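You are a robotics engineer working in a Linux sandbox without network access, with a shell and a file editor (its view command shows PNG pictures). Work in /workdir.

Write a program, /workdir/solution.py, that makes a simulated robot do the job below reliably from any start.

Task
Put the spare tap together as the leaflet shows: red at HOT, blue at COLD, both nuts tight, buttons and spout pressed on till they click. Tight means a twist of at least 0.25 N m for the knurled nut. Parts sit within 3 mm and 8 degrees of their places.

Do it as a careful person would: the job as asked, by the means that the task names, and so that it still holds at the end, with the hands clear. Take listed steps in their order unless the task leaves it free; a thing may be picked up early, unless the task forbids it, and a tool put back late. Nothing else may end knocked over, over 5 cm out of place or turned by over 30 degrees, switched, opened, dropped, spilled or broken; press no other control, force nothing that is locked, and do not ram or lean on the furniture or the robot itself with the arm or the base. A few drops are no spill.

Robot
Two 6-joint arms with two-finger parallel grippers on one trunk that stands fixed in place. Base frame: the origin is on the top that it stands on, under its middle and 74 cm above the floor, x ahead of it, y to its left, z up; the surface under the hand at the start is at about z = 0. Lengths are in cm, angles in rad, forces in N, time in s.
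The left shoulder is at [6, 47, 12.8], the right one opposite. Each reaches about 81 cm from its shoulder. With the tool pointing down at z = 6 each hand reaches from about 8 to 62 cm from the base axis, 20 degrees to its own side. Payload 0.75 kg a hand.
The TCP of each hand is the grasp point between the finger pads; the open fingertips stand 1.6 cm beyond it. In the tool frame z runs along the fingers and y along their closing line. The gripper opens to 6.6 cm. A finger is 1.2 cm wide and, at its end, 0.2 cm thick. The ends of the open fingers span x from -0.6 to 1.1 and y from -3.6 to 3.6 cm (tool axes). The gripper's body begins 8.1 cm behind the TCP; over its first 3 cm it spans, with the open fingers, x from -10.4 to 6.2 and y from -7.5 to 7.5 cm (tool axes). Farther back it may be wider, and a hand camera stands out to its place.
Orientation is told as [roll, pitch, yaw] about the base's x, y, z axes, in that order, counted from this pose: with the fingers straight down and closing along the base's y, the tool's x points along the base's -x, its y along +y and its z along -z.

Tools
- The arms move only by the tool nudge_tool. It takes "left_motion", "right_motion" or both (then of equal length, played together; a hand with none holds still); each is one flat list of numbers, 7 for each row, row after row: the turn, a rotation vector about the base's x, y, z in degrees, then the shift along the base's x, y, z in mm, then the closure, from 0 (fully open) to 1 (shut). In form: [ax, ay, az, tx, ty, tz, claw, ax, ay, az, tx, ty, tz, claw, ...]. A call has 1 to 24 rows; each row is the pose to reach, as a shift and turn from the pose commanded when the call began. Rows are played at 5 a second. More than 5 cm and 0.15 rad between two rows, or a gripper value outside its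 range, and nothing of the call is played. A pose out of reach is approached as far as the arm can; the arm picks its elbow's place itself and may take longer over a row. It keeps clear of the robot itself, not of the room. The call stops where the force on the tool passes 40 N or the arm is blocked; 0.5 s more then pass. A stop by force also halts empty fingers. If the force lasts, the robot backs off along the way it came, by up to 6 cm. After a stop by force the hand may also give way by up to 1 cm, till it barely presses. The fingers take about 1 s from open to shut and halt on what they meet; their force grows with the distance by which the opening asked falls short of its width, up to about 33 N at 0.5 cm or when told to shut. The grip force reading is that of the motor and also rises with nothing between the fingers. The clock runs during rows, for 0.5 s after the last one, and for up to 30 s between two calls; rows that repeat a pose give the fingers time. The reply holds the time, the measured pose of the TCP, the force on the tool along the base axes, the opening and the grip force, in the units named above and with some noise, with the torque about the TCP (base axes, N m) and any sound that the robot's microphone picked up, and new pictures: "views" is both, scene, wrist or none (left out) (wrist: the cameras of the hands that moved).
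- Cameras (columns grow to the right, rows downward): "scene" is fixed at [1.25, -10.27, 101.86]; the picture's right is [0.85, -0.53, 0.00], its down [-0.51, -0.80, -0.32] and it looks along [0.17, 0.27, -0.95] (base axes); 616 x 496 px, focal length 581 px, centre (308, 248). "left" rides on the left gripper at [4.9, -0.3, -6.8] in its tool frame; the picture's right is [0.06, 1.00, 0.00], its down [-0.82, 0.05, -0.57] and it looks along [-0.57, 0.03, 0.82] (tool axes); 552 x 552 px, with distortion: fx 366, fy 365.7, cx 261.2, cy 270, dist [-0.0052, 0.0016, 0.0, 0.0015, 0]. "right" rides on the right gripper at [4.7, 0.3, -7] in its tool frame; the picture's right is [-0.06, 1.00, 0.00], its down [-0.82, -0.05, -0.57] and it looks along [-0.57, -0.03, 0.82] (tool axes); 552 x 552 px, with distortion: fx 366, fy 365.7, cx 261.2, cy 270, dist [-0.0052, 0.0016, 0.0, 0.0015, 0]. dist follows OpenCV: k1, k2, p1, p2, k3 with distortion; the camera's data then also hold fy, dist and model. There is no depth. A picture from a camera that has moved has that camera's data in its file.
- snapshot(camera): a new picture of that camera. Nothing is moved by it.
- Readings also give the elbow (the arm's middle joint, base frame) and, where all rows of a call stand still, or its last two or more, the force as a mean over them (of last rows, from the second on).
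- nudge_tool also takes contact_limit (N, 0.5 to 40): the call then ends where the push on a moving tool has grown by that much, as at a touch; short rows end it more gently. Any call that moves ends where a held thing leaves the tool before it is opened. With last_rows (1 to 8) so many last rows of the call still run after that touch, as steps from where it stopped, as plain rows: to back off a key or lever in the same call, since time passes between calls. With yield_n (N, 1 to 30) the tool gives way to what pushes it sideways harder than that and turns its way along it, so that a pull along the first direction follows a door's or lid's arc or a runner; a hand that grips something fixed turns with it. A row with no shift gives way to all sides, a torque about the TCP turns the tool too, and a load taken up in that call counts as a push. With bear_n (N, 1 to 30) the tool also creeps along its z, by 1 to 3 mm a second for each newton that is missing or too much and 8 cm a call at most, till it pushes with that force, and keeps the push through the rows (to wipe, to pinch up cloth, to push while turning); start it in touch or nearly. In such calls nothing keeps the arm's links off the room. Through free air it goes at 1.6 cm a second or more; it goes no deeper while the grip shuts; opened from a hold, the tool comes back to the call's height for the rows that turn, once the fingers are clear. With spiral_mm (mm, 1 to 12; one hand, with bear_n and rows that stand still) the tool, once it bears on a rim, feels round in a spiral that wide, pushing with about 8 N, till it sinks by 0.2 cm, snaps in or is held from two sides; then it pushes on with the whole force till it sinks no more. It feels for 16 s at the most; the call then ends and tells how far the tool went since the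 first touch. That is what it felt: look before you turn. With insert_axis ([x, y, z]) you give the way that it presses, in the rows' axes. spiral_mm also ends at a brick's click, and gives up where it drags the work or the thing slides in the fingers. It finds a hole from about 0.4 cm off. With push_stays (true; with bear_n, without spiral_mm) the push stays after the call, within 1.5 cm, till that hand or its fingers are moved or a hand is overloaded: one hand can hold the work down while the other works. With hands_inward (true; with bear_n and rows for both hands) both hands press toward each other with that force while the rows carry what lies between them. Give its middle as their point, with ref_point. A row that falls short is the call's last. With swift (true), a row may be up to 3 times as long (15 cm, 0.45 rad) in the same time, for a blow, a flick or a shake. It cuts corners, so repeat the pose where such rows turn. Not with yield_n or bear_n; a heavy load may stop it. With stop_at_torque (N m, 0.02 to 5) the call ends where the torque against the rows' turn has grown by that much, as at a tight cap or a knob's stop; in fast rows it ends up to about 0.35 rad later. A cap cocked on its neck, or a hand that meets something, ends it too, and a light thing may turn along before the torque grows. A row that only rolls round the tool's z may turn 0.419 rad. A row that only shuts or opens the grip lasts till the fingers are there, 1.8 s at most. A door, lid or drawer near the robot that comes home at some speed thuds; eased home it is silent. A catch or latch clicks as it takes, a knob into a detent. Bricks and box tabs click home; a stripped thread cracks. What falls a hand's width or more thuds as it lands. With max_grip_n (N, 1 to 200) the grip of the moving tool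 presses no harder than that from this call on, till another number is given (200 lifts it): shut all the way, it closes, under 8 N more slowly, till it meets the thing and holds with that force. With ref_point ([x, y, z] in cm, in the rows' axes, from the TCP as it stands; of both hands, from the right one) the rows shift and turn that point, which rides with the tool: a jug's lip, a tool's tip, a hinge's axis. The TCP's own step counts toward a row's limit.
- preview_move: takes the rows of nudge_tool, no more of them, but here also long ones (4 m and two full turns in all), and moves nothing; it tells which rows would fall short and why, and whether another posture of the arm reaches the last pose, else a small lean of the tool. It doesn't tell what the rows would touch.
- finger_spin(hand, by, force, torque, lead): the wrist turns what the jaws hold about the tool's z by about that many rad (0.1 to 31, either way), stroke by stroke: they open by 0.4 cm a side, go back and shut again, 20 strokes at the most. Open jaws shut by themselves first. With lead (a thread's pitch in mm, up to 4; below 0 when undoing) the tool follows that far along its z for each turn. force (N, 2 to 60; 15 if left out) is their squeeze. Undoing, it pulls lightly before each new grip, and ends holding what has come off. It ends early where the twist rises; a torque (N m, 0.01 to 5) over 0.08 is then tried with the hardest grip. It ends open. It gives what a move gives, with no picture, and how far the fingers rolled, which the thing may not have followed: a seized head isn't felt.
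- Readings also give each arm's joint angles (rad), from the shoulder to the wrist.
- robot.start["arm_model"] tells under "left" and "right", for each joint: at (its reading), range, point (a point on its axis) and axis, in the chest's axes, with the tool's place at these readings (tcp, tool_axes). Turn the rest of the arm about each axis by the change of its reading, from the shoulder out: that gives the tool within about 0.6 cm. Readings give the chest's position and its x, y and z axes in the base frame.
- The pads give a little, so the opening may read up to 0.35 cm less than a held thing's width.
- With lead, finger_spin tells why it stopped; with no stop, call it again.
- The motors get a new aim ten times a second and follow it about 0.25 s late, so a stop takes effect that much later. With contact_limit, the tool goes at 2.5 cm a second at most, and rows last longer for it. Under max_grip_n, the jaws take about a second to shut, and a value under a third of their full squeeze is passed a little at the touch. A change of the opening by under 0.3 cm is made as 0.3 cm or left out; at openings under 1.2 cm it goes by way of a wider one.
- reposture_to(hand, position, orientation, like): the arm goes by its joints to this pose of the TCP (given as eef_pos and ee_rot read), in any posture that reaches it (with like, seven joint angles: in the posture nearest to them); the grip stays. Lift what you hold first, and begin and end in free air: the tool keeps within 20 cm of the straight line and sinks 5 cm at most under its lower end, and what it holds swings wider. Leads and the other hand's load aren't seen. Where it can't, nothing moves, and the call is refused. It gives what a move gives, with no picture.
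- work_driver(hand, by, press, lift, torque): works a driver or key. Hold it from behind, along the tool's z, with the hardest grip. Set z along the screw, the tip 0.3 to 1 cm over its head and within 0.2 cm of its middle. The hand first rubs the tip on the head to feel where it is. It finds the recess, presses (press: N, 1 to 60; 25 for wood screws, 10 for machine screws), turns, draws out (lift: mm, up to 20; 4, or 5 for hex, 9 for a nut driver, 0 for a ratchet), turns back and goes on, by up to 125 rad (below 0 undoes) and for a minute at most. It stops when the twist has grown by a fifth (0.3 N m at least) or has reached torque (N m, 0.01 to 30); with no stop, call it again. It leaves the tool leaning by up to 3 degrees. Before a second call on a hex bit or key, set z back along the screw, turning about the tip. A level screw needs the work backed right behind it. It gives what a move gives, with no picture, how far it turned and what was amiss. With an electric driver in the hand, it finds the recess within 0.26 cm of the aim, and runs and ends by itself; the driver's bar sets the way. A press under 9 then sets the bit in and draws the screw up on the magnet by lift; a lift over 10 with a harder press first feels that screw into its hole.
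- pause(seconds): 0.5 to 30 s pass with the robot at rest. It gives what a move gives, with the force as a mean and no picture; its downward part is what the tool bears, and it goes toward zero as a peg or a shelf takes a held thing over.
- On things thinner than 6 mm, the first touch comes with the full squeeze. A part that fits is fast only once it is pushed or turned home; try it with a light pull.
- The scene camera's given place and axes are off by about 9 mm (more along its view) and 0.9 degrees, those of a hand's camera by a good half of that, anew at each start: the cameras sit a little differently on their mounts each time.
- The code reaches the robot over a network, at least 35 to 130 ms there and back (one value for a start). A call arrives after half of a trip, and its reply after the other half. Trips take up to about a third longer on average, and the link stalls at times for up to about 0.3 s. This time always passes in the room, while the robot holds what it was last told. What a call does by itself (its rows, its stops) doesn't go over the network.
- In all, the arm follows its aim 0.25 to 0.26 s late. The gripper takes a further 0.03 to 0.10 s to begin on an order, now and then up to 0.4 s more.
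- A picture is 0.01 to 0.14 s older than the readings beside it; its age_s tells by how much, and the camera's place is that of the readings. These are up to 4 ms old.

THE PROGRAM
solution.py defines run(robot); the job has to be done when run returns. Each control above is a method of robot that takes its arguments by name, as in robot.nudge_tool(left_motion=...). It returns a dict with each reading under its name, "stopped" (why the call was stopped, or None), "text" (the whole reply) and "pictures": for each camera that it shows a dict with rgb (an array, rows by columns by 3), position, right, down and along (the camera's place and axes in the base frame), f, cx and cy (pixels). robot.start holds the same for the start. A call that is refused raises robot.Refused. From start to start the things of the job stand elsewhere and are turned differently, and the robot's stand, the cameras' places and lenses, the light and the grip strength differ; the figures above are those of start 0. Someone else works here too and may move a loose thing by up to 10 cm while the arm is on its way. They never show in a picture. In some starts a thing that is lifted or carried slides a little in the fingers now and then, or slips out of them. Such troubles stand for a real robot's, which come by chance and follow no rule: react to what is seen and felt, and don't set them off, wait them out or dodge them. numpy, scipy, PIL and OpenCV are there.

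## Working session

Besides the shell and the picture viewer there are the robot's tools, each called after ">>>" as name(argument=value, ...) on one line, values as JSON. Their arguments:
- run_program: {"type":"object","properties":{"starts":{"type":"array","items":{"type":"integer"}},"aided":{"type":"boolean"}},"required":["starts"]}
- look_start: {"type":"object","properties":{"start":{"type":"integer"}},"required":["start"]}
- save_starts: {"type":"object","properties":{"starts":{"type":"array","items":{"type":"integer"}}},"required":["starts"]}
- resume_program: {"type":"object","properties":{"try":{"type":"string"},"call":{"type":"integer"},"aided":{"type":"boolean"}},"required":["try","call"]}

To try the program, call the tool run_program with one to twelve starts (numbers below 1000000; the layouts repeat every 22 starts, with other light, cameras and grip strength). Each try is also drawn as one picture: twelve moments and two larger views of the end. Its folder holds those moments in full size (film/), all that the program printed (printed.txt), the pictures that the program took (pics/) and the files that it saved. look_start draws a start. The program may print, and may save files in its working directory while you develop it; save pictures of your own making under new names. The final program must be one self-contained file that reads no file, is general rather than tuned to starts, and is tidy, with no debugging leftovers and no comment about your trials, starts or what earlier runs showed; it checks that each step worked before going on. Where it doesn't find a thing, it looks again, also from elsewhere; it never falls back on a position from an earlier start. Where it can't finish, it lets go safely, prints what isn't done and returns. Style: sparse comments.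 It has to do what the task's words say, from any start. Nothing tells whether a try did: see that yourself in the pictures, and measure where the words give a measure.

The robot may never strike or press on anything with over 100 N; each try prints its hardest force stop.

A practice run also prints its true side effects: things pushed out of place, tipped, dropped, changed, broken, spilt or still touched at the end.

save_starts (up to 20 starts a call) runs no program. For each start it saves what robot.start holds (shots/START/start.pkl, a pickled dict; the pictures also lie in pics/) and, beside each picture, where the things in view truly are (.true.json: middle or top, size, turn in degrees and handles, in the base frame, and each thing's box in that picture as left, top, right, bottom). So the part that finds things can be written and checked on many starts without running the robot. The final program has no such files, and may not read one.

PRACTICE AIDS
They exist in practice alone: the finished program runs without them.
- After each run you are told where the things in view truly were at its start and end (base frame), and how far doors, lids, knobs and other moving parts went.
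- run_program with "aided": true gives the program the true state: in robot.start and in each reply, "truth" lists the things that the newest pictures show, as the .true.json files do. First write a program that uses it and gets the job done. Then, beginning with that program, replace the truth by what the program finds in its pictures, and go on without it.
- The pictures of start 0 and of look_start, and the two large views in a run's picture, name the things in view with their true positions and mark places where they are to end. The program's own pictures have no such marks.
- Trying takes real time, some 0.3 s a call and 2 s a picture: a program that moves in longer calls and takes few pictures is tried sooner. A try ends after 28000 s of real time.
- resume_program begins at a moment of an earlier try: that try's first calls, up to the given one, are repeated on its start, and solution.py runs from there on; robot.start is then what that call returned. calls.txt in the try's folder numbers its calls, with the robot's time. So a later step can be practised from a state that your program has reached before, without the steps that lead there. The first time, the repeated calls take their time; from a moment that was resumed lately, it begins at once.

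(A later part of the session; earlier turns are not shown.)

```bash
cd /workdir; cat dev/src/g_motion.py dev/src/b_models.py
```

```text
# ------------------------------------------------------------------ motion

def gaze(point, away, yaw, pitch):
    """Tool pose from which the hand's camera sees a point clear of the fingers."""
    R = rot(EZ * rad(yaw)) @ rot(-EY * rad(pitch)) @ DOWN
    return pose(point - R @ (np.array([4.8, 0, -6.9]) + away * np.array([-0.25, 0, 0.97])), R)


def backed(T, by):
    return T @ pose((0, 0, -by))


class Mover:
    """Moves the arms among the things, one at a time, and looks around."""

    def __init__(self, robot):
        kalman = Filter()
        self.robot, self.world = robot, World(kalman)
        self.arms = [Arm(robot, hand, kalman) for hand in ("left", "right")]
        self.parked = set()
        self.random = np.random.default_rng(0)
        self.deck = self.last_view = None
        self.hot_on_left = 0.0

    def cloud(self, arm):
        points = hand_points(arm.gap)
        return points if arm.held is None else np.vstack([points, apply(arm.held.local, arm.held.model.skin)])

    def room(self, arm, q, cloud, obstacles):
        T, joints, _ = arm.chain.frames(q)
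        forearm = np.linspace(joints[2], joints[3], 6)[3:] - 4 * EZ
        points = np.vstack([apply(arm.pose(q), cloud), forearm])
        return min(points[:, 2].min(), clearance(points, obstacles), arm.own_room(T))

    def stations(self, arm, ends):
        """Joint angles that a route may pass through: above its ends, and anywhere high over the table."""
        chain, poses = arm.chain, []
        for T in ends:
            inward = unit((chain.shoulder - T[:3, 3]) * [1, 1, 0])
            poses += [shifted(T, rise * EZ + back * inward) for rise in (3, 6, 10, 15, 22) for back in (0, 8)]
        for _ in range(30):
            T = blend(*ends, self.random.uniform())
            poses.append(shifted(T, self.random.uniform((-10, -15, 0), (25, 15, 25))))
        curls = [arm.curled(0.15, curl) for curl in (0, 0.15, 0.3, 0.45) if arm.toil(arm.q) > 0.9]
        return [arm.home] + curls + [arm.solve(T) for T in poses if arm.slack(T) > 0]

    def route(self, arm, goal):
        """Joint waypoints of the shortest way found to a goal that keeps clear of everything."""
        cloud, obstacles = self.cloud(arm), self.world.obstacles()
        ends = [(arm.pose(q), self.room(arm, q, cloud, obstacles)) for q in (arm.q, goal)]
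        nodes = np.array([arm.q, goal, *self.stations(arm, [T for T, _ in ends])])

        def clear(a, b, leeway):
            strength = arm.STRENGTH + 0.06 * (leeway + (b[1] > a[1] - 0.01))
            for q in self.random.permutation(arm.steps(a, b, 1.8)):
                wanted = min([2.2] + [room - 0.25 + 0.3 * distance(arm.pose(q), T) for T, room in ends])
                if self.room(arm, q, cloud, obstacles) < wanted - leeway or arm.toil(q) > strength:
                    return False
            return True

        for leeway in (0, 0.9):
            length, checked = norm((nodes[:, None] - nodes) * [45, 45, 30, 10, 12, 8], axis=2) + 4, set()
            for _ in range(400):
                total, onward = dijkstra(length, indices=1, return_predecessors=True)
                if total[0] == np.inf:
                    break
                path = [0]
                while path[-1] != 1:
                    path.append(onward[path[-1]])
                for a, b in set(zip(path, path[1:])) - checked:
                    if not clear(nodes[a], nodes[b], leeway):
                        length[a, b] = length[b, a] = 0
                        break
                    checked.add((a, b))
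                else:
                    note(arm.hand, "route", path, "leeway", leeway, _, ends[1][0][:3, 3], level=1 if leeway else 2)  #D
                    return list(nodes[path[1:]])
        raise Trouble("no clear way was found")

    def go(self, arm, goal):
        if not arm.synced and self.room(arm, arm.q, self.cloud(arm), self.world.obstacles()) > 2.0:
            arm.sync()
        arm.follow(self.route(arm, goal), 3.0 if arm.held else 4.2)
        if not arm.synced and self.room(arm, arm.q, self.cloud(arm), self.world.obstacles()) > 2.0:
            arm.sync()

    def park(self, arm):
        if arm not in self.parked:
            self.go(arm, arm.home)
            self.parked.add(arm)

    def travel(self, arm, T):
        self.park(self.other(arm))
        self.parked.discard(arm)
        self.go(arm, arm.solve(T))

    def other(self, arm):
        return self.arms[arm is self.arms[0]]

    def look(self, arm, discover=True):
        self.last_view = self.world.look(arm, discover)
        return self.last_view

    def can_stand(self, arm, T, obstacles):
        return arm.slack(T) > 0.03 and self.room(arm, arm.solve(T), OPEN_HAND, obstacles) > 2.5

    def look_at(self, point, away=24, arm=None, yaw=None, pitch=0, discover=True):
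        """Take a picture of a place, from as near to the wished side as can be reached."""
        point, obstacles, options = np.asarray(point, float), self.world.obstacles(), []
        for a in [arm] if arm else self.arms:
            reach = (point - a.chain.shoulder)[:2]
            wished = np.degrees(np.arctan2(reach[1], reach[0])) if yaw is None else yaw
            for dy, dp, dd in itertools.product(range(-150, 181, 30), (0, 12, -12, 24, 36), (0, 7)):
                cost = norm(reach) + 10 * (a in self.parked) + 0.15 * abs(dy) + 0.6 * abs(dp) + dd
                options.append((cost, a, (point, away + dd, wished + dy, pitch + dp)))
        for _, a, where in sorted(options, key=lambda o: o[0]):
            T = gaze(*where)
            eye = apply(T, (4.8, 0, -6.9))
            sight = np.linspace(eye, point + 3 * unit(eye - point), 20)
            if self.can_stand(a, T, obstacles) and clearance(sight, [o for o in obstacles if o[0].radius > 12]) > 0.8:
                if a.held is None and a.claw > 0:
                    a.set_gap(FULL_GAP)
                self.travel(a, T)
                return self.look(a, discover)
        return None

    def read_labels(self, arm, view):
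        """Gather evidence on which end of the deck bears the red HOT label and which the blue COLD one."""
        T = inv(arm.camera()) @ self.deck.pose()
        for side in (1, -1) if inv(T)[0, 3] < -8 else ():
            uv = view.project(apply(T, block((-4.5, -1.5, 2.7), (-4.5, 1.5, 3.6), 0.3) + side * SEAT_SPACING * EY))
            clear = view.inside(uv) & (view.sample(view.blocked, uv) < 0.01)
            self.hot_on_left += side * np.mean(clear * view.sample(view.looks[RED] - view.looks[BLUE], uv))

    def find_deck(self):
        """Find the deck and the leaflet, and let each arm learn its errors from a few sights of the deck."""
        world = self.world
        for arm in self.arms:
            side = arm.chain.side
            for x, y, yaw in [(35, 3, 0), (38, 8, -25), (32, -5, -50), (42, 0, -10), (27, 5, -20)]:
                if self.deck is None:
                    view = self.look_at((x, y * side, 4), 40, arm, yaw * side, 10, False)
                    if view:
                        world.discover_fixture(view, arm, DECK, range(26, 48, 6), range(-12, 13, 6))
                        self.deck = next(iter(world.find(DECK)), None)
            if self.deck is None:
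                continue
            for y, yaw, pitch in [(0, -10, 25), (12, -20, 25), (-8, -35, 30), (18, 0, 25)]:
                if not world.find(LEAFLET):
                    x = self.deck.pose()[0, 3]
                    view = self.look_at((x + 12, y * side, 0), 46, arm, yaw * side, pitch, False)
                    if view:
                        world.discover_fixture(view, arm, LEAFLET, x + np.arange(18, 34, 5), range(-24, 29, 7))
            for y, away, yaw, pitch in [(2, 34, 0, 10), (5, 27, -90, 0), (7, 25, 40, -5), (0, 25, -45, 20)]:
                view = self.look_at(apply(self.deck.pose(), (0, y * side, DECK_TOP)), away, arm, yaw * side, pitch, False)
                if view:
                    self.read_labels(arm, view)
        note("labels %.2f" % self.hot_on_left)  #D
        if self.deck is None:
            raise Trouble("the deck was not found")

    def sweep_poses(self):
        poses, obstacles = [], self.world.obstacles()
        for arm in self.arms:
            for x, y, yaw, pitch in itertools.product(range(4, 64, 11), (-4, 10, 25, 40), (0, -90, 90, 180), (-10, 12)):
                T = gaze(np.array([x, y * arm.chain.side, 0.0]) + self.random.uniform(-3, 3, 3), 36, yaw, pitch)
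                if self.can_stand(arm, T, obstacles):
                    poses.append((arm, T, self.world.in_sight(self.last_view, T @ arm.mount)))
        return poses

    def search(self, found, pictures=30):
        """Look over the table until found() holds: first where something is unclear, then where nothing was seen."""
        world, poses, visited = self.world, None, []
        for _ in range(pictures):
            if found():
                return True
            doubts = [p for p in world.doubts if sum(norm((p - v)[:2]) < 4 for v in visited) < 1 + (not world.unseen.any())]
            known = [t.middle() for t in world.things if t.kind in ON_TABLE and t.nearest < 30]
            world.doubts = doubts = [p for p in doubts if all(norm((p - k)[:2]) > 2.5 for k in known)]
            with suppress(Trouble):
                if doubts and (len(visited) < 2 or world.unseen.mean() < 0.3):
                    visited.append(doubts[-1])
                    self.look_at(doubts[-1] * [1, 1, 0], 30, yaw=self.random.uniform(-180, 180) if len(visited) > 4 else None)
                    continue
                poses = poses or self.sweep_poses()
                arm, T, sight = max(poses, key=lambda p: (p[2] & world.unseen).sum() * (0.6 if p[0] in self.parked else 1))
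                if not (sight & world.unseen).any():
                    world.unseen[:], poses = True, None
                    continue
                world.unseen &= ~sight
                self.travel(arm, T)
                self.look(arm)
        return found()

    def examine(self, kind, spot):
        """Look at a place from three sides, to see whether a part of this kind lies there and how."""
        patches = []
        for yaw in self.random.uniform(-60, 60) + np.array([-120, 0, 120]):
            with suppress(Trouble):
                if self.look_at(spot, 12 + 2 * kind.model.radius, yaw=yaw, pitch=20, discover=False):
                    near = [p for p in self.world.patches if p.could_be(kind) and norm((p.spot - spot)[:2]) < kind.size + 2]
                    patches += near[:1]
                    spot = crossing(patches, [patch.centre for patch in patches]) if patches else spot
        if len(patches) > 1:
            self.world.recognise(kind, patches)

    def find_fallen(self, kind):
        """Account for all parts of a kind of which one has been dropped and may lie anywhere, any way up."""
        world, examined = self.world, []

        def complete():
            return sum(not thing.fresh for thing in world.find(kind)) >= kind.count

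        def found():
            leads = [t.middle() for t in world.find(kind) if t.fresh] + [p.spot for p in world.patches if p.could_be(kind)]
            for spot in leads:
                if not complete() and sum(norm((spot - p)[:2]) < 3 for p in examined) < 2:
                    examined.append(spot)
                    self.examine(kind, spot)
            return complete()

        if not self.search(found):
            raise Trouble("the " + kind.name + " was not found")


DECK_TOP, SEAT_SPACING = 4.0, 10.0
SPOUT_WEIGHT, SPOUT_BALANCE = 4.5, (-1.6, 0, 6.0)
FULL_GAP = 6.6
PINCH = np.array([0.35, 0.0, 1.25])  # where the fingertips meet a part, in the tool frame


def deck_model():
    m = Model(0.35).loft([rect(4.5, 14.5, 2.3, 0.15), rect(4.5, 14.5, 3.9, 0.15), rect(4.4, 14.4, DECK_TOP, 0.1)], WHITE)
    for side in (-1, 0, 1):
        at = (0, side * SEAT_SPACING, DECK_TOP)
        m.loft([rect(2.2, 2.2, 0, 0.24), rect(2.2, 2.2, 0.42, 0.24), rect(2.12, 2.12, 0.5, 0.16)], BRASS, at)
        if side:
            m.loft([circle(1.55, 0.5), circle(1.55, 2.13), circle(1.44, 2.24)], BRASS, at)
            m.box((-4.5, 13.5 * side - 1, 0), (4.5, 13.5 * side + 1, 2.3), WOOD, fitted=False)
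            m.box((-1.1, 15.6 * side - 1.1, 0), (1.1, 15.6 * side + 1.1, 0.3), WHITE, fitted=False)
        else:
            m.loft([rect(0.87, 0.87, 0.5), rect(0.87, 0.87, 3.48), rect(0.67, 0.67, 3.68)], BRASS, at)
    return m


def leaflet_model():
    side = [(-9.6, 0.1), (-9.3, 0.1), (4.8, 26.3), (4.5, 26.3)]
    m = Model(0.8).loft([[(y, -x, z) for y, z in side] for x in (-21.1, 21.1)], WHITE)
    return m.box((-9.3, -21.1, 0), (9.6, 21.1, 0.3), WHITE, fitted=False)


def spout_stand_model():
    m = Model(0.3).box((-4, -6.25, 0), (4, 6.25, 1.4), WOOD)
    for y in (-2.75, 2.75):  # the peg is at one of these two places
        m.box((-0.8, y - 0.8, 1.4), (0.8, y + 0.8, 3.3), WOOD, fitted=False)
    return m


def cartridge_model(colour):
    m = Model(0.15).loft([circle(1.04, 0), circle(1.04, 1.7)], colour, creases=(1,))
    m.box((-1.44, -0.24, 1.1), (1.44, 0.24, 1.72), BRASS)
    m.loft([circle(0.65, 1.7, 16), circle(0.65, 3.07, 16)], BRASS)
    m.box((-0.38, -0.38, 3.07), (0.38, 0.38, 5.3), BRASS)
    return m.loft([circle(0.31, 5.3, 12), circle(0.31, 6.08, 12), circle(0.21, 6.25, 12)], BRASS, creases=(2,))


def slab_model(half, height, bevel, inset, taper=()):
    rings = [rect(half - by, half - by, z, 0.25) for by, z in taper or [(0, 0)]]
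    rings += [rect(half, half, height - bevel, 0.25), rect(half - inset, half - inset, height, 0.22)]
    return Model(0.15).loft(rings, BRASS, creases=range(len(rings)))


def disc_model(colour, *profile):
    return Model(0.15).loft([circle(radius, z) for radius, z in profile], colour, creases=(len(profile) - 1,))


def button_model(colour):
    return disc_model(colour, (0.99, 0), (0.99, 0.91), (0.87, 1.17)).hole(circle(0.36, 0, 16), -1)


def spout_model():
    m = Model(0.25).loft([rect(2.02, 2.02, 0, 0.2), rect(2.02, 2.02, 8.4, 0.2)], BRASS, creases=(0,))
    cap = [(2.04, 8.25, 0.2), (2.19, 8.4, 0.25), (2.19, 9.53, 0.25), (1.87, 9.97, 0.1)]
    m.loft([rect(half, half, z, r) for half, z, r in cap], BRASS, creases=(2, 3))
    outer = [(-1.9, 8.26), (-3.7, 9.61), (-5.6, 10.41), (-7.6, 10.63), (-9.5, 10.21), (-11.0, 9.26), (-12.15, 7.91)]
    inner = [(-1.9, 5.6), (-3.8, 7.76), (-5.6, 8.8), (-7.4, 9.17), (-9.0, 8.9), (-10.3, 8.14), (-11.11, 7.21)]
    w = 1.48
    m.loft([[(a, w, b), (a, -w, b), (c, -w, d), (c, w, d)] for (a, b), (c, d) in zip(outer, inner)], BRASS, convex=False)
    return m.loft([circle(0.65, 6.6, 8), circle(0.65, 7.7, 8)], DARK, (-10.7, 0, 0), fitted=False)


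def finger_model(gap, root=-5.6):
    m = Model(0.15)
    for side in (1, -1):
        rings = []
        for z in (root, 1.6):
            t = (1.6 - z) / 4.1
            x0, x1, y0, y1 = -0.13 - 1.485 * t, 0.87 + 0.81 * t, gap / 2 + 0.415 * t, gap / 2 + 0.16 + 1.82 * t
            rings.append([(x1, side * y1, z), (x0, side * y1, z), (x0, side * y0, z), (x1, side * y0, z)])
        m.loft(rings, DARK)
    m.done()
    m.n1[m.points[:, 2] < -2.2] = 0  # only the tapered ends are fitted
    return m


def block(lo, hi, cell=1.6):
    """Points that fill a box."""
    axes = [np.linspace(a, b, 2 + int((b - a) / cell)) for a, b in zip(lo, hi)]
    return np.stack(np.meshgrid(*axes), -1).reshape(-1, 3)


PALM = np.vstack([block((-3, -7.5, -11.1), (3, 7.5, -8.1), 2.2), block((-11.2, -2.4, -13.5), (-6, 2.4, -8.1), 2.8),
                  block((3, -1, -8.5), (6.2, 1, -6.0), 2.6), block((-3.5, -3.5, -22), (3.5, 3.5, -14), 4.1)])


def hand_points(gap):
    tips = block((0, 0, -1), (1, 1, 1), 0.6)
    points = []
    for z in (1.6, 1.0, 0.2, -1.0, -2.5, -4.0, -6.0):
        t = (1.6 - max(z, -4.0)) / 4.1
        x = -0.13 - 1.485 * t + tips[:, 0] * (1 + 2.3 * t + (z < -3))
        y = np.sign(tips[:, 2] + 0.01) * (gap / 2 + 0.415 * t + np.round(tips[:, 1]) * (0.16 + 1.4 * t))
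        points.append(np.unique(np.c_[x, y, np.full(len(x), z)], axis=0))
    return np.vstack(points + [PALM])


OPEN_HAND = hand_points(FULL_GAP)


class Kind:
    """A sort of thing: its shape, how many there are, and the turn about z that leaves it looking the same."""

    def __init__(self, name, model, colour, count=1, symmetry=0, loose=True):
        self.name, self.model, self.colour = name, model.done(), colour
        self.count, self.symmetry, self.loose = count, symmetry, loose
        self.size = norm(model.corners[:, :2], axis=1).max()

    def resting(self, R):
        """The pose with that orientation in which it stands on the table, its middle over the origin."""
        middle = R[:3, :3] @ self.model.centre
        return shifted(R, -np.r_[middle[:2], apply(R, self.model.corners)[:, 2].min()])

    def settled(self, T):
        """The pose in which it rests on the table close to T; None where T is propped on something."""
        faces, down, middle = ConvexHull(self.model.corners).equations, -T[2, :3], apply(T, self.model.centre)
        for face in faces[np.argsort(-faces @ np.r_[self.model.centre, 1]), :3]:
            if face @ down > np.cos(rad(12)):
                rest = shifted(self.resting(pose(R=T[:3, :3] @ rot(np.cross(face, down)))), middle * [1, 1, 0])
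                return rest if norm(apply(rest, self.model.centre) - middle) < 0.5 else None
        return None

    def variants(self, T, step=30):
        """The poses in which it looks the same."""
        return [T @ turn(EZ, yaw) for yaw in range(0, 360, self.symmetry or step)]


DECK = Kind("deck", deck_model(), WHITE, symmetry=180, loose=False)
LEAFLET = Kind("leaflet", leaflet_model(), WHITE, symmetry=360, loose=False)
SPOUT_STAND = Kind("spout stand", spout_stand_model(), WOOD, symmetry=180, loose=False)
CARTRIDGE_STAND = Kind("cartridge stand", Model(0.3).box((-5, -2.2, 0), (5, 2.2, 1.4), WOOD), WOOD, symmetry=180, loose=False)
RED_CARTRIDGE = Kind("red cartridge", cartridge_model(RED), RED, symmetry=180)
BLUE_CARTRIDGE = Kind("blue cartridge", cartridge_model(BLUE), BLUE, symmetry=180)
NUT = Kind("nut", disc_model(BRASS, (1.89, 0), (1.972, 0.1), (1.972, 1.41), (1.9, 1.62))
           .hole(circle(0.813, 1.62)).hole(circle(1.68, 0), -1), BRASS, 2)
COVER = Kind("cover", slab_model(2.6, 3.3, 0.4, 0.3).hole(circle(0.755, 3.3)).hole(rect(2.3, 2.3, 0), -1), BRASS, 2, 90)
HANDLE = Kind("handle", slab_model(2.2, 2.1, 0.2, 0.2, [(0.6, 0), (0, 0.68)])
              .hole(rect(0.445, 0.445, 2.1)).hole(rect(0.55, 0.55, 0), -1), BRASS, 2, 90)
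RED_BUTTON = Kind("red button", button_model(RED), RED)
BLUE_BUTTON = Kind("blue button", button_model(BLUE), BLUE)
FLANGE = Kind("flange", slab_model(2.7, 1.3, 0.31, 0.3)
              .hole(rect(0.968, 0.968, 1.3)).hole(rect(2.3, 2.3, 0), -1), BRASS, 1, 90)
SPOUT = Kind("spout", spout_model(), BRASS, symmetry=360)
CARTRIDGES, BUTTONS = (RED_CARTRIDGE, BLUE_CARTRIDGE), (RED_BUTTON, BLUE_BUTTON)
ON_TABLE = (*CARTRIDGES, NUT, COVER, HANDLE, *BUTTONS, FLANGE, SPOUT, SPOUT_STAND, CARTRIDGE_STAND)
```

```bash
cd /workdir; cat dev/src/h_plan.py
```

```text
# ---------------------------------------------------------------- planning

# Height of each part's foot when it is home, and when it first meets what is already on the deck.
LEVEL = {RED_CARTRIDGE: 4.5, BLUE_CARTRIDGE: 4.5, NUT: 5.4, COVER: 4.0, HANDLE: 7.73,
         RED_BUTTON: 10.0, BLUE_BUTTON: 10.0, FLANGE: 4.0, SPOUT: 5.3}
ENTRY = {RED_CARTRIDGE: 6.25, BLUE_CARTRIDGE: 6.25, NUT: 10.75, COVER: 10.75, HANDLE: 10.75,
         RED_BUTTON: 10.75, BLUE_BUTTON: 10.75, FLANGE: 7.7, SPOUT: 7.7}
SEATED = {RED_BUTTON: 0.5, BLUE_BUTTON: 0.5, SPOUT: 1.2}  # how high a push fit may stand before it is pressed


class Grip:
    """A pose of the tool in a part's frame. The fingers close along the part's y, turned by the yaw."""

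    def __init__(self, point, width, yaw, lean, cost, spare=1.5):
        self.T = pose(point) @ turn(EZ, yaw) @ pose(R=DOWN) @ turn(EY, lean) @ pose(-PINCH)
        self.width, self.opening, self.cost = width, min(width + spare, FULL_GAP), cost
        self.lean = lean  #D

    def narrowed(self):
        grip = copy.copy(self)
        grip.opening, grip.cost = self.width + 0.6, self.cost + 3
        return grip


LEANS = (0, -8, 8, -16, 16, -26, 26)
WEAK = 10  # the cost of a grip that only serves to move a part over the table


def spout_grips():
    """From above across its sides; from a side under the neck; and, too weak to fit it with, from a side by the cap."""
    grips = [Grip((-0.8, 0, 7.0), 4.04, yaw, lean, 0.04 * abs(lean)) for yaw in (0, 180) for lean in (*LEANS, -38, 38, -50, 50)]
    heights = {-90: 4.6, -77: 4.5, -64: 4.3, -55: 4.0, -45: 3.7, 38: 3.8, 45: 4.1, 60: 4.5, 75: 4.6, 90: 4.6}
    for side, lean in itertools.product((1, -1), heights):
        near = side * np.sign(lean) * min(2.2 * np.cos(rad(lean)), 1.1)
        grips.append(Grip((0, near, heights[lean]), 4.04, 90 * side, lean, 1.5 * (4.6 - heights[lean])))
        if abs(lean) <= 60:
            grips.append(Grip((0, near, 9.4), 4.38, 90 * side, lean, WEAK, 0.8))
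    return [grip for grip in grips if SPOUT.model.clearance(apply(grip.T, PALM)).min() > 1.0]


def grips_of(kind):
    if kind is SPOUT:
        return spout_grips()
    height, width = {NUT: (0.8, 3.9), COVER: (1.9, 5.2), HANDLE: (1.3, 4.4), FLANGE: (0.72, 5.4),
                     RED_BUTTON: (0.78, 2.0), BLUE_BUTTON: (0.78, 2.0)}.get(kind, (4.0, 0.76))
    return [Grip((0, 0, height), width, yaw, lean, (lean / 14) ** 2 + (lean != 0))
            for yaw in range(0, 360, 90 if kind.symmetry else 30) for lean in LEANS]


def level_yaw(kind, O):
    """The yaw of a grip that closes level on a part that lies at O."""
    return 0 if kind.symmetry == 90 else np.degrees(np.arctan2(O[2, 1], O[2, 0]))


def righting_grips(kind, O):
    """Grips from all round a part that lies at O, to turn it over by a quarter at a time."""
    usual, top = GRIPS[kind][0], kind.model.corners[:, 2].max()
    height, width = (2.55, 1.3) if kind in CARTRIDGES else (apply(usual.T, PINCH)[2], usual.width)
    ways = list(itertools.product(range(0, 360, 90), (38, 46, 54, 62, 70, 90, 128, 136, 144, 180)))
    if kind.symmetry != 90:
        ways += [(yaw, lean) for yaw in range(0, 360, 18) if yaw % 90 for lean in (90, 180)]
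    return [Grip((0, 0, max(height, 0.8) if lean < 100 else min(height, top - 0.8)), width, level_yaw(kind, O) + yaw,
                 side * lean, WEAK, 1.2)
            for yaw, lean in ways for side in (1, -1) if lean < 100 or kind not in CARTRIDGES]


def cramped_grips(kind, O):
    """Grips for a part that lies on its side against something: a cartridge by its foot, the rest across their faces."""
    if kind in CARTRIDGES:
        return [Grip((0, 0, 0.6), 2.08, level_yaw(kind, O) + yaw, side * lean, WEAK)
                for yaw in (0, 180) for side in (1, -1) for lean in (60, 75, 90, 105, 120)]
    on_edge = pose(kind.model.centre) @ turn(EZ, np.degrees(np.arctan2(O[2, 1], O[2, 0])) - 90) @ turn(EX, -90)
    grips = [Grip((0, 0, 0.3 * kind.size), 2 * kind.model.centre[2], yaw, lean, WEAK) for yaw in (0, 180) for lean in LEANS]
    for grip in grips:
        grip.T = on_edge @ grip.T
    return grips


GRIPS = {kind: grips_of(kind) for kind in LEVEL}


class Planner:
    """Chooses the arm and the grip for a part, and stops on the table where no one grip serves at both ends."""

    def __init__(self, mover, thing, shunned=()):
        self.arms, self.thing, self.kind = mover.arms, thing, thing.kind
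        self.obstacles, self.shunned = mover.world.obstacles([thing]), shunned
        self.known, self.clouds = {}, {}
        self.righting = thing.askew and thing.kind is not SPOUT

    def strain(self, arm, T, grip, rise=0.0, leeway=0.0):
        """What it costs to have the tool at T and to get there; infinite where it cannot be done."""
        if T[2, 2] > -0.2:
            return np.inf
        key = (arm, grip.opening, rise, *np.round(T[:3].ravel(), 2) + 0.0)
            self.known[key] = self._strain(arm, T, grip, rise, leeway)

    def _strain(self, arm, T, grip, rise, leeway):
        slack = arm.slack(T)
        if slack >= -0.35 * leeway:
            way = [T, shifted(T, EZ * rise)] if rise else [T, arm.eased(backed(T, 2)), arm.eased(backed(T, 4.5))]
            slack = min(slack, arm.slack(way[-1]))
        if slack < -0.35 * leeway:
            return np.inf
        if grip.opening not in self.clouds:
            self.clouds[grip.opening] = hand_points(grip.opening)[:-len(PALM)]
        room = np.inf
        for W in way:
            fingers, palm = apply(W, self.clouds[grip.opening]), apply(W, PALM)
            room = min(room, clearance(fingers, self.obstacles), clearance(palm, self.obstacles) - 0.7, palm[:, 2].min() - 0.7)
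            if room < 0.12 - 3 * leeway or fingers[:, 2].min() < 0.1 - 3 * leeway:
                return np.inf
        shunned = sum(a is arm and distance(T, S) < 1.5 and angle(T, S) < 12 for a, S in self.shunned)
        q = arm.solve(T)
        effort = arm.effort(q, inv(grip.T)) if self.kind is SPOUT else 0.0
        return (3 * np.exp(-slack / 0.12) + 5 * np.exp(-room / 0.3) + 0.1 * abs(q[5]) + 6 * shunned
                + 4 * np.exp((effort - 0.96) / 0.025))

    def put(self, goal, arm, grip):
        """The cost of putting the part in its place with this grip, and its pose there."""
        if grip.cost >= WEAK:
            return np.inf, goal
        rise = ENTRY[self.kind] - LEVEL[self.kind] + 1.2
        return min(((self.strain(arm, G @ grip.T, grip, rise), G) for G in self.kind.variants(goal)), key=lambda o: o[0])

    def spots(self, count=7):
        """Free places on the table, those in reach of both arms first."""
        size = self.kind.model.radius if self.kind is SPOUT else self.kind.size
        grid = np.array([(x, y, 0.8) for x in np.arange(9, 48, 1.5) for y in np.arange(-36, 37, 1.5)])
        room = np.min([model.clearance(apply(into, grid), 14) for model, into, _ in self.obstacles], 0) - size
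        reach = np.max([norm((grid - arm.chain.shoulder)[:, :2], axis=1) for arm in self.arms], 0)
        merit = np.where(room > 1.5, np.minimum(room, 4.5) - 0.4 * np.maximum(reach - 51, 0), -np.inf)
        chosen = []
        while len(chosen) < count and merit.max() > -np.inf:
            chosen.append(grid[merit.argmax()] * [1, 1, 0])
            merit[norm(grid - chosen[-1], axis=1) < size + 2] = -np.inf
        return chosen

    def stops(self, spot):
        """The poses in which the part may be left at a spot."""
        ways, step = ([*SIDES, TIPPED], 20) if self.kind is SPOUT else ([np.eye(4)], 15)
        if self.righting:
            O = self.thing.pose()
            lying = turn(EY, tilt(O) if self.kind in CARTRIDGES and tilt(O) > 90 else 90)
            ways, step = ways + [lying @ turn(EZ, roll - level_yaw(self.kind, O)) for roll in range(0, 360, 90)], 30
        return [pose(spot) @ turn(EZ, yaw) @ rest for rest in map(self.kind.resting, ways) for yaw in range(0, 360, step)]

    def leave(self, S, arm, grip, leans):
        """The cost of leaving the part to drop into the pose S from one of these leans, and the pose in which it is let go."""
        for lean in leans:
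            W = pose(S[:3, 3] * [1, 1, 0]) @ self.kind.resting(pose(R=S[:3, :3]) @ turn(grip.T[:3, 1], lean)) if lean else S
            cost = self.strain(arm, W @ grip.T, grip) + 0.15 * abs(lean)
            if cost < np.inf:
                return cost, W
        return np.inf, S

    def grips(self, cramped):
        O = self.thing.pose()
        grips = GRIPS[self.kind] + (righting_grips(self.kind, O) if self.righting else [])
        if cramped and self.righting and abs(tilt(O) - 90) < 20:
            grips += cramped_grips(self.kind, O)
        return grips + [grip.narrowed() for grip in grips if cramped]

    def plan(self, goal, aside, cramped):
        """The next move as (arm, grip, the part's pose at its end, whether that is the goal), or None."""
        holds = list(itertools.product(self.arms, self.grips(cramped)))

        def left_at(S, arm, grip):
            _, across, along = (S @ grip.T)[2, :3]
            turning = self.righting and grip.cost >= WEAK and along < -0.3 and abs(across) < 0.2
            return self.leave(S, arm, grip, (0, 11, -11, 19, -19)[:1 + turning * (4 if tilt(S) < 1 else 2)])

        def strains(O):
            return np.array([self.strain(arm, O @ grip.T, grip) for arm, grip in holds])

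        price = np.array([grip.cost for _, grip in holds])
        picks = price + strains(self.thing.pose())
        puts, ends = map(np.array, zip(*(self.put(goal, arm, grip) for arm, grip in holds)))
        k = (picks + puts).argmin()
        least, best = (np.inf, None) if aside else (picks[k] + puts[k], (*holds[k], ends[k], True))
        stops, anyhow = [], 12 if aside else np.inf
        taking = leaving = np.zeros((0, len(holds)))
        for rank, spot in enumerate(self.spots()):
            if picks.min() + 5 + 0.3 * rank + min((price + puts).min(), anyhow) >= least:
                break
            new = self.stops(spot)
            stops += new
            taking = np.vstack([taking, [strains(S) + 0.15 * rank for S in new]])
            leaving = np.vstack([leaving, [[left_at(S, *hold)[0] + 0.15 * rank for hold in holds] for S in new]])
            left = puts
            for _ in range(3 + self.righting):  # so many stops in a row are looked ahead
                via = leaving + 5 + np.minimum((taking + price + left).min(1, keepdims=True), anyhow)
                left = np.minimum(puts, via.min(0))
            row, k = np.unravel_index((picks + via).argmin(), via.shape)
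            if picks[k] + via[row, k] < least:
                least, best = picks[k] + via[row, k], (*holds[k], left_at(stops[row], *holds[k])[1], False)
            if self.righting and least < np.inf and rank:
                break
        note("plan", self.kind.name, self.thing.middle(), np.isfinite(picks).sum(), np.isfinite(puts).sum(), "cost %.1f" % least, best and (best[0].hand, best[1].lean, best[2][:3, 3], round(tilt(best[2])), best[3], self.kind is SPOUT and [round(best[0].effort(best[0].solve(O @ best[1].T), inv(best[1].T)), 2) for O in (self.thing.pose(), best[2])]))  #D
        return best if least < np.inf else None

    def as_held(self, arm):
        grip = copy.copy(arm.grip)
        grip.T = inv(self.thing.local)
        return grip

    def carry(self, arm, goal):
        """Where to take a part that is already held, as (its pose there, whether that is the goal)."""
        grip = self.as_held(arm)
        cost, end = (np.inf, None) if goal is None else self.put(goal, arm, grip)
        if cost < np.inf:
            return end, True
        stops = [(rank, S) for rank, spot in enumerate(self.spots()) for S in self.stops(spot)]
        for lean in (0, 15, -15, 30, -30, 45, -45, 70, -70):  # a part that has swung far is left to drop flat
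            options = [(rank, *self.leave(S, arm, grip, [lean])) for rank, S in stops]
            _, cost, end = min(options, key=lambda o: o[0] + o[1], default=(0, np.inf, None))
            if cost < np.inf:
                return end, False
        raise Trouble("there is no place to put the " + self.kind.name)
```

```bash
cd /workdir; cat dev/src/e_arm.py
```

```text
class Filter:
    """Extended Kalman filter over the errors of the arms and the poses of the things."""

    def __init__(self):
        self.P, self.nodes = np.zeros((0, 0)), []

    def add(self, node, cov):
        node.slot = np.arange(len(cov)) + len(self.P)
        self.P = block_diag(self.P, cov)
        self.nodes.append(node)

    def remove(self, node):
        self.P = np.delete(np.delete(self.P, node.slot, 0), node.slot, 1)
        self.nodes.remove(node)
        for other in self.nodes:
            other.slot = other.slot - len(node.slot) * (other.slot[0] > node.slot[0])

    def loosen(self, slot, cov, keep=1.0):
        self.P[slot, :] *= keep
        self.P[:, slot] *= keep
        self.P[np.ix_(slot, slot)] += cov

    def rows(self, node, J):
        out = np.zeros((6, len(self.P)))
        out[:, node.slot] = J
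        return out

    def correct(self, J, info, gradient):
        PJ = self.P @ J.T
        K = PJ @ np.linalg.inv(np.eye(6) + info @ J @ PJ)
        step = K @ gradient
        self.P -= K @ info @ PJ.T
        self.P = (self.P + self.P.T) / 2
        for node in self.nodes:
            node.amend(step[node.slot])


# --------------------------------------------------------------------- arm

class Trouble(Exception):
    """A step did not go as planned and may be tried again."""


class Arm:
    """One arm: where its tool truly is, and how to get it somewhere despite the friction in its joints.

    The errors are six joint offsets, the sag of two joints, a shift of the base, a twist of the tool,
    and a small twist that holds only near the present posture.
    """

    DRIFT = spread(0.04, 0.13)
    JITTER = np.array([1.0, 2.0, 1.5, 1.0, 1.3, 1.3]) * 1e-3
    LAG = np.array([[3, 47, 15, 2, 4, 3], [-4, 4, -1, -2, -5, -3]]) * 1e-3  # behind the aim, moving down and up in angle
    GIVE = np.array([0, 0.065, 0.06, 0.25, 0.25, 0.25]) * 1e-3  # rad for each N cm
    STRENGTH = 0.975  # the effort up to which the shoulder still rises

    def __init__(self, robot, hand, kalman):
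        self.robot, self.hand, self.kalman = robot, hand, kalman
        self.chain = Chain(robot.start, hand)
        self.error = np.zeros(23)
        kalman.add(self, block_diag(np.diag(np.r_[[0.04] * 6, 0.01, 0.01, [0.35] * 3] ** 2), spread(0.05, 0.3), self.DRIFT))
        self.lag, self.bias, self.way = self.LAG.copy(), np.zeros(6), np.zeros(6, int)
        self.q = self.mount = self.balance = self.held = None
        self.read(robot.start)
        self.aim, self.synced = self.q, False
        self.claw, self.clicks, self.mount_quality = 0.0, 0, -1.0
        self.home = self.chain.joints(pose((23, 50 * self.chain.side, 26), DOWN))

    def read(self, reply):
        hand = self.hand
        self.reply = reply
        self.told = pose(reply[hand + "_eef_pos"], Rotation.from_euler("xyz", reply[hand + "_ee_rot"]).as_matrix() @ DOWN)
        q = self.chain.joints(self.told)
        if self.q is not None:
            keep = np.exp(-norm((q - self.q) * [4, 4, 3, 2, 2, 1]))
            self.kalman.loosen(self.slot[17:], (1 - keep ** 2) * self.DRIFT, keep)
            self.error[17:] *= keep
        self.q, self.gap = q, reply[hand + "_finger_gap"]
        self.force = np.array(reply.get(hand + "_mean force", reply[hand + "_force"]), float)
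        self.twist = reply[hand + "_moment"][2]
        return reply

    def loads(self, q):
        upper, fore = np.sin(q[1] + self.chain.crank), np.sin(q[1] + q[2])
        return 0.6 * (upper + fore), fore

    def offsets(self, q):
        return self.error[:6] + np.r_[0, self.error[6:8] * self.loads(q), 0, 0, 0]

    def pose(self, q=None):
        q = self.q if q is None else q
        return shifted(self.chain.tool(q + self.offsets(q)), self.error[8:11]) @ twist(self.error[11:17] + self.error[17:])

    def solve(self, T):
        q = self.chain.joints(shifted(T @ inv(twist(self.error[11:17] + self.error[17:])), -self.error[8:11]))
        return q - self.offsets(q - self.error[:6])

    def own_room(self, T):
        """How far the hand keeps from this arm's own turret."""
        points = apply(T, OPEN_HAND) - self.chain.shoulder
        return (norm(points[:, :2], axis=1) + np.maximum(points[:, 2] - 4.2, 0)).min() - 10.5

    def bend(self, q):
        return min(q[2], q[2] + self.offsets(q)[2]) - self.chain.crank

    def slack(self, T):
        """How far the nearest joint stays from its limit, in rad; below 0 where the pose is out of reach."""
        q, chain = self.solve(T), self.chain
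        return min((q - chain.low).min() - 0.04, (chain.high - q).min() - 0.04, self.bend(q) - 0.2, q[4] - 0.35,
                   0.06 * (self.own_room(T) - 1.7))

    def eased(self, T):
        """The pose T, leaning outward about the fingertips as far as it takes to bring it within reach."""
        tip = apply(T, PINCH)
        axis = unit(np.cross(tip - self.chain.shoulder, EZ))
        leaned = (pose(tip) @ turn(axis, lean) @ pose(-tip) @ T for lean in (0, 1.5, 3, 5, 8))
        return next((W for W in leaned if self.slack(W) > 0.03), T)

    def camera(self):
        return self.pose() @ self.mount

    def jacobian(self):
        own, J = adjoint(pose(R=self.pose()[:3, :3].T)), self.chain.jacobian(self.q)
        return self.kalman.rows(self, np.c_[own @ J, own @ J[:, 1:3] * self.loads(self.q), own[:, :3], np.eye(6), np.eye(6)])

    def amend(self, step):
        self.error += step

    def load_scale(self, q):
        return np.array([1, 0.1 + 0.95 * max(self.loads(q)[0], 0.1), 1, 1, 1, 1])

    def burden(self, q, way):
        """How far each joint gives under the spout, the one part that is heavy enough to count."""
        if self.held is None or self.held.kind is not SPOUT:
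            return 0.0
        T, points, axes = self.chain.frames(q)
        levers = np.cross(apply(T @ self.held.local, SPOUT_BALANCE) - points, axes)[:, 2]
        return SPOUT_WEIGHT * levers * self.GIVE * (1 - way * [0, 0.4, 0.4, 0, 0, 0])

    def effort(self, q, held):
        """The load on the shoulder with the spout held so, as a share of what it can lift."""
        T, points, _ = self.chain.frames(q)
        masses = np.array([points[2], points[3], T[:3, 3], apply(T @ held, SPOUT_BALANCE)])
        return norm((masses - points[0])[:, :2], axis=1) @ (0.86, 0.78, 0.3, 0.46) / 112

    def toil(self, q):
        return self.effort(q, self.held.local) if self.held and self.held.kind is SPOUT else 0.0

    def curled(self, rise, curl):
        """Joint angles that raise the tool and draw it in while the shoulder stays."""
        rise = np.clip(self.bend(self.q) - 0.2, 0, rise)
        return np.minimum(self.q - rise * ELBOW + (rise + curl) * WRIST, self.chain.high - 0.04)

    def aim_for(self, q, way):
        """The aim that brings each joint to q when it comes that way, or leaves it at rest where the way is 0."""
        share = (way + 1) / 2
        return q - self.bias - self.burden(q, way) - (self.lag[0] * (1 - share) + self.lag[1] * share) * self.load_scale(q)

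    def learn(self, moved):
        """Take in how far these joints truly lag. After a stop it is the aim itself that is in doubt."""
        surplus = moved * (self.aim_for(self.q, self.way) - self.aim)
        if self.synced:
            self.bias = np.clip(self.bias + 0.45 * surplus, -0.03, 0.03)
            self.lag[(self.way > 0).astype(int), range(6)] += 0.15 * surplus
            self.lag = np.clip(self.lag, self.LAG - 0.006, self.LAG + 0.006)
        else:
            self.aim = self.aim + 0.7 * surplus

    def call(self, control, **arguments):
        try:
            reply = self.read(getattr(self.robot, control)(**arguments))
        except self.robot.Refused:
            raise Trouble("a move was refused")
        heard = " ".join(line for line in reply["text"].splitlines() if "heard" in line)
        self.clicks += ("snap" in heard or "click" in heard) - ("pop" in heard)
        if reply["stopped"] or "out of reach" in reply["text"]:
            self.aim, self.synced = self.q, False
            raise Trouble("the arm " + str(reply["stopped"] or "fell short").split(";")[0])

    def play(self, aims, views="none", **options):
        """Run rows through these joint aims."""
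        for first in range(0, len(aims), 24):
            part, origin, rows = aims[first:first + 24], self.chain.tool(self.aim), []
            for aim in part:
                T = self.chain.tool(aim)
                rows += [*np.degrees(rotvec(T @ inv(origin))), *(10 * (T - origin)[:3, 3]), self.claw]
            self.call("nudge_tool", **{self.hand + "_motion": [float(v) for v in rows]}, views=views, **options)
            self.aim = part[-1]

    def steps(self, a, b, pace):
        poses = [self.chain.tool(a + (b - a) * s) for s in np.linspace(0, 1, 5)]
        rows = 4 * max(max(distance(A, B) / pace, angle(A, B) / 7.5) for A, B in zip(poses, poses[1:]))
        return list(np.linspace(a, b, int(np.ceil(max(rows, 0.1))) + 1)[1:])

    def follow(self, path, pace=3.5, **options):
        """Go through these joint angles, aiming past each by what the friction holds back."""
        aims, q, run = [self.aim], self.q, np.zeros(6)
        pace = min(pace, np.interp(max(map(self.toil, [q, *path])), (0.88, 0.97), (pace, 1.0)))
        self.bias = self.bias * (0.5 if norm(path[-1] - q) > 0.5 else 1)
        for goal in path:
            moving = np.abs(goal - q) > 0.002
            way = np.where(moving, np.sign(goal - q), self.way).astype(int)
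            turning, self.way = way != self.way, way
            taken_up = aims[-1] + 0.85 * turning * (self.aim_for(q, way) - aims[-1])
            for aim in [taken_up] * int(turning.any()) + [np.where(moving, self.aim_for(goal, way), aims[-1])]:
                aims += self.steps(aims[-1], np.clip(aim, self.chain.low + 0.01, self.chain.high - 0.01), pace)
            run = run * ~turning + moving * np.abs(goal - q)
            q = np.where(moving, goal, q)
        self.play(aims[1:] + aims[-1:], **options)
        self.learn(run > 0.015)

    def relax(self, sinking=False):
        """Aim where the joints stand, so that the tool pushes nowhere and, if asked, follows a downward pull freely."""
        self.way, self.bias = np.array([0, sinking, 0, 0, 0, 0], int), np.zeros(6)
        self.play(self.steps(self.aim, self.aim_for(self.q, self.way), 2.0))

    def spin(self, by, torque):
        """Turn the last joint alone, as the stop on torque takes its axis from the first row. True if it meets that torque."""
        aim, self.way[5] = self.aim + by * SPIN, 1
        try:
            self.play(self.steps(self.aim, aim, 2.0) + [aim], stop_at_torque=torque)
        except Trouble:
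            if "torque" not in str(self.reply["stopped"]):
                raise
            return True
        return self.twist > torque

    def glide(self, T, pace=2.0, **options):
        """Move the tool along a straight line."""
        start = self.pose()
        count = int(max(distance(start, T) / 2, angle(start, T) / 7)) + 1
        self.follow([self.solve(blend(start, T, (k + 1) / count)) for k in range(count)], pace, **options)

    def sync(self):
        """Rows count from the commanded pose; this makes it known again. Only for free air."""
        self.way = np.array([0, -1, -1, 0, 0, 0])
        aim = self.aim_for(self.q, self.way)
        T = self.chain.tool(aim)
        self.call("reposture_to", hand=self.hand, position=[float(v) for v in T[:3, 3]],
                  orientation=[float(v) for v in Rotation.from_matrix(T[:3, :3] @ DOWN).as_euler("xyz")],
                  like=self.reply[self.hand + "_joint angles"])
        self.aim, self.synced = aim, True

    def adjust(self, T, point, tolerance):
        """One correction toward T, made with those joints whose sticking does least harm. False if none helps."""
        now = self.pose()
        at = apply(now, point)
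        miss = np.r_[apply(T, point) - at, rotvec(T @ inv(now))] / tolerance
        J = self.chain.jacobian(self.q)
        J[:3] += np.cross(J[3:].T, at - now[:3, 3]).T
        J /= tolerance[:, None]
        best, best_step = miss @ miss - 0.5, None
        for used in map(np.array, itertools.product((False, True), repeat=6)):
            A, step = J[:, used], np.zeros(6)
            step[used] = np.linalg.solve(A.T @ A + 100 * np.eye(used.sum()), A.T @ miss)
            turning = np.sign(step) != self.way
            jitter = used * (self.JITTER + turning * 0.1 * (self.lag[0] - self.lag[1]))
            cost = ((miss - J @ step) ** 2).sum() + 0.5 * ((J * jitter) ** 2).sum()
            if cost < best:
                best, best_step = cost, step
        if best_step is None:
            return False
        before = self.q  #D
        used = best_step != 0
        self.way = way = np.where(used, np.sign(best_step), self.way).astype(int)
        least = np.maximum(0.3 * np.abs(best_step), 0.0007)
        aim = self.aim + used * way * np.maximum((self.aim_for(self.q + best_step, way) - self.aim) * way, least)
        self.play(self.steps(self.aim, aim, 1.0) + [aim])
        note(self.hand, "adjust", miss * tolerance * [10, 10, 10, 57, 57, 57], "want", best_step * 1e3, "got", (self.q - before) * 1e3, "lag", (self.q - self.aim) * 1e3, self.force, level=2)  #D
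        self.learn(used)
        return True

    def settle(self, T, point=PINCH, side=0.05, height=0.15, degrees=0.7, tries=6):
        """Bring a point of the tool to where it is at T. Returns how far off it stays."""
        tolerance, least = np.r_[side, side, height, [rad(degrees)] * 3], np.inf
        for count in range(tries + 5):
            miss = norm(apply(T, point) - apply(self.pose(), point))
            jumped, least = miss > least + 0.1, min(least, miss)
            if count >= tries + 4 * jumped or not self.adjust(T, point, tolerance):
                break
        return miss

    def lower(self, T, push, beyond=0.0, step=0.4):
        """Go down to T and a little beyond, till the push has grown by so much or it clicks."""
        start = self.pose()
        depth, change = start[2, 3] - T[2, 3], self.solve(shifted(T, -beyond * EZ)) - self.q
        moving = np.abs(change) > 0.004
        moving[1] = True
        change[1] = max(change[1], 1e-3)
        resting = self.aim_for(self.q, np.zeros(6))
        free = self.force[2] if self.way[1] > 0 else 5.0
        self.way = (np.sign(change) * moving).astype(int)
        gone, clicks, trim = 0.0, self.clicks, np.zeros(6)
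        while gone < depth + beyond - 0.01:
            pushing = self.force[2] - free > 3
            gone = min(gone + (0.25 if pushing else step), depth + beyond)
            goal = shifted(blend(start, T, np.clip(gone / max(depth, 0.01), 0, 1)), -EZ * max(gone - depth, 0))
            q = self.solve(goal)
            aim = np.where(moving, self.aim_for(q, self.way), resting) + trim
            self.play(self.steps(self.aim, aim, 0.6) + [aim])
            note(self.hand, "lower %.2f of %.2f" % (gone, depth), (self.pose() - T)[:3, 3], "F", self.force, "gap", self.gap, level=2)  #D
            if self.force[2] - free > push or self.clicks > clicks:
                break
            if self.force[2] - free < 3:  # all joints but the shoulder can take the tool off its line
                trim = np.clip(trim + 0.5 * (q - self.q) * [1, 0, 1, 1, 1, 1], -0.012, 0.012)

    def set_gap(self, gap, rows=4, **options):
        self.claw = float(np.clip(1 - gap / FULL_GAP, 0, 1))
        self.play([self.aim] * rows, **options)

    def find_mount(self, view):
        """Work out where the camera truly sits from the outline of the open fingers."""
        told, model = inv(view.told) @ self.told, finger_model(self.gap, -2.5)
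        for offset in sorted(itertools.product(np.linspace(-1.2, 1.2, 9), np.linspace(-0.9, 0.9, 7), (-0.7, 0, 0.7)), key=norm):
            found = fit(view, model, told, spread([0.42, 0.3, 0.52], 0.3), reaches=(20, 12, 5, 3), start=told @ pose(offset))
            if found.quality > self.mount_quality + 0.01:
                self.mount, self.mount_quality = inv(found.T), found.quality
            if self.mount_quality > 0.95:
                break
        note(self.hand, "mount", untwist(told @ self.mount), self.mount_quality)  #D

    def picture(self):
        self.play([self.aim], views="wrist")
        picture = self.reply["pictures"].get(self.hand) or self.robot.snapshot(camera=self.hand)["pictures"][self.hand]
        self.balance = table_colour(picture["rgb"], self.balance)
        view = View(picture, self.balance)
        if self.mount_quality < 0.93 and self.claw == 0:
            self.find_mount(view)
        view.blocked = view.mask(finger_model(self.gap), inv(self.mount), 3).astype(np.float32)
        return view
```

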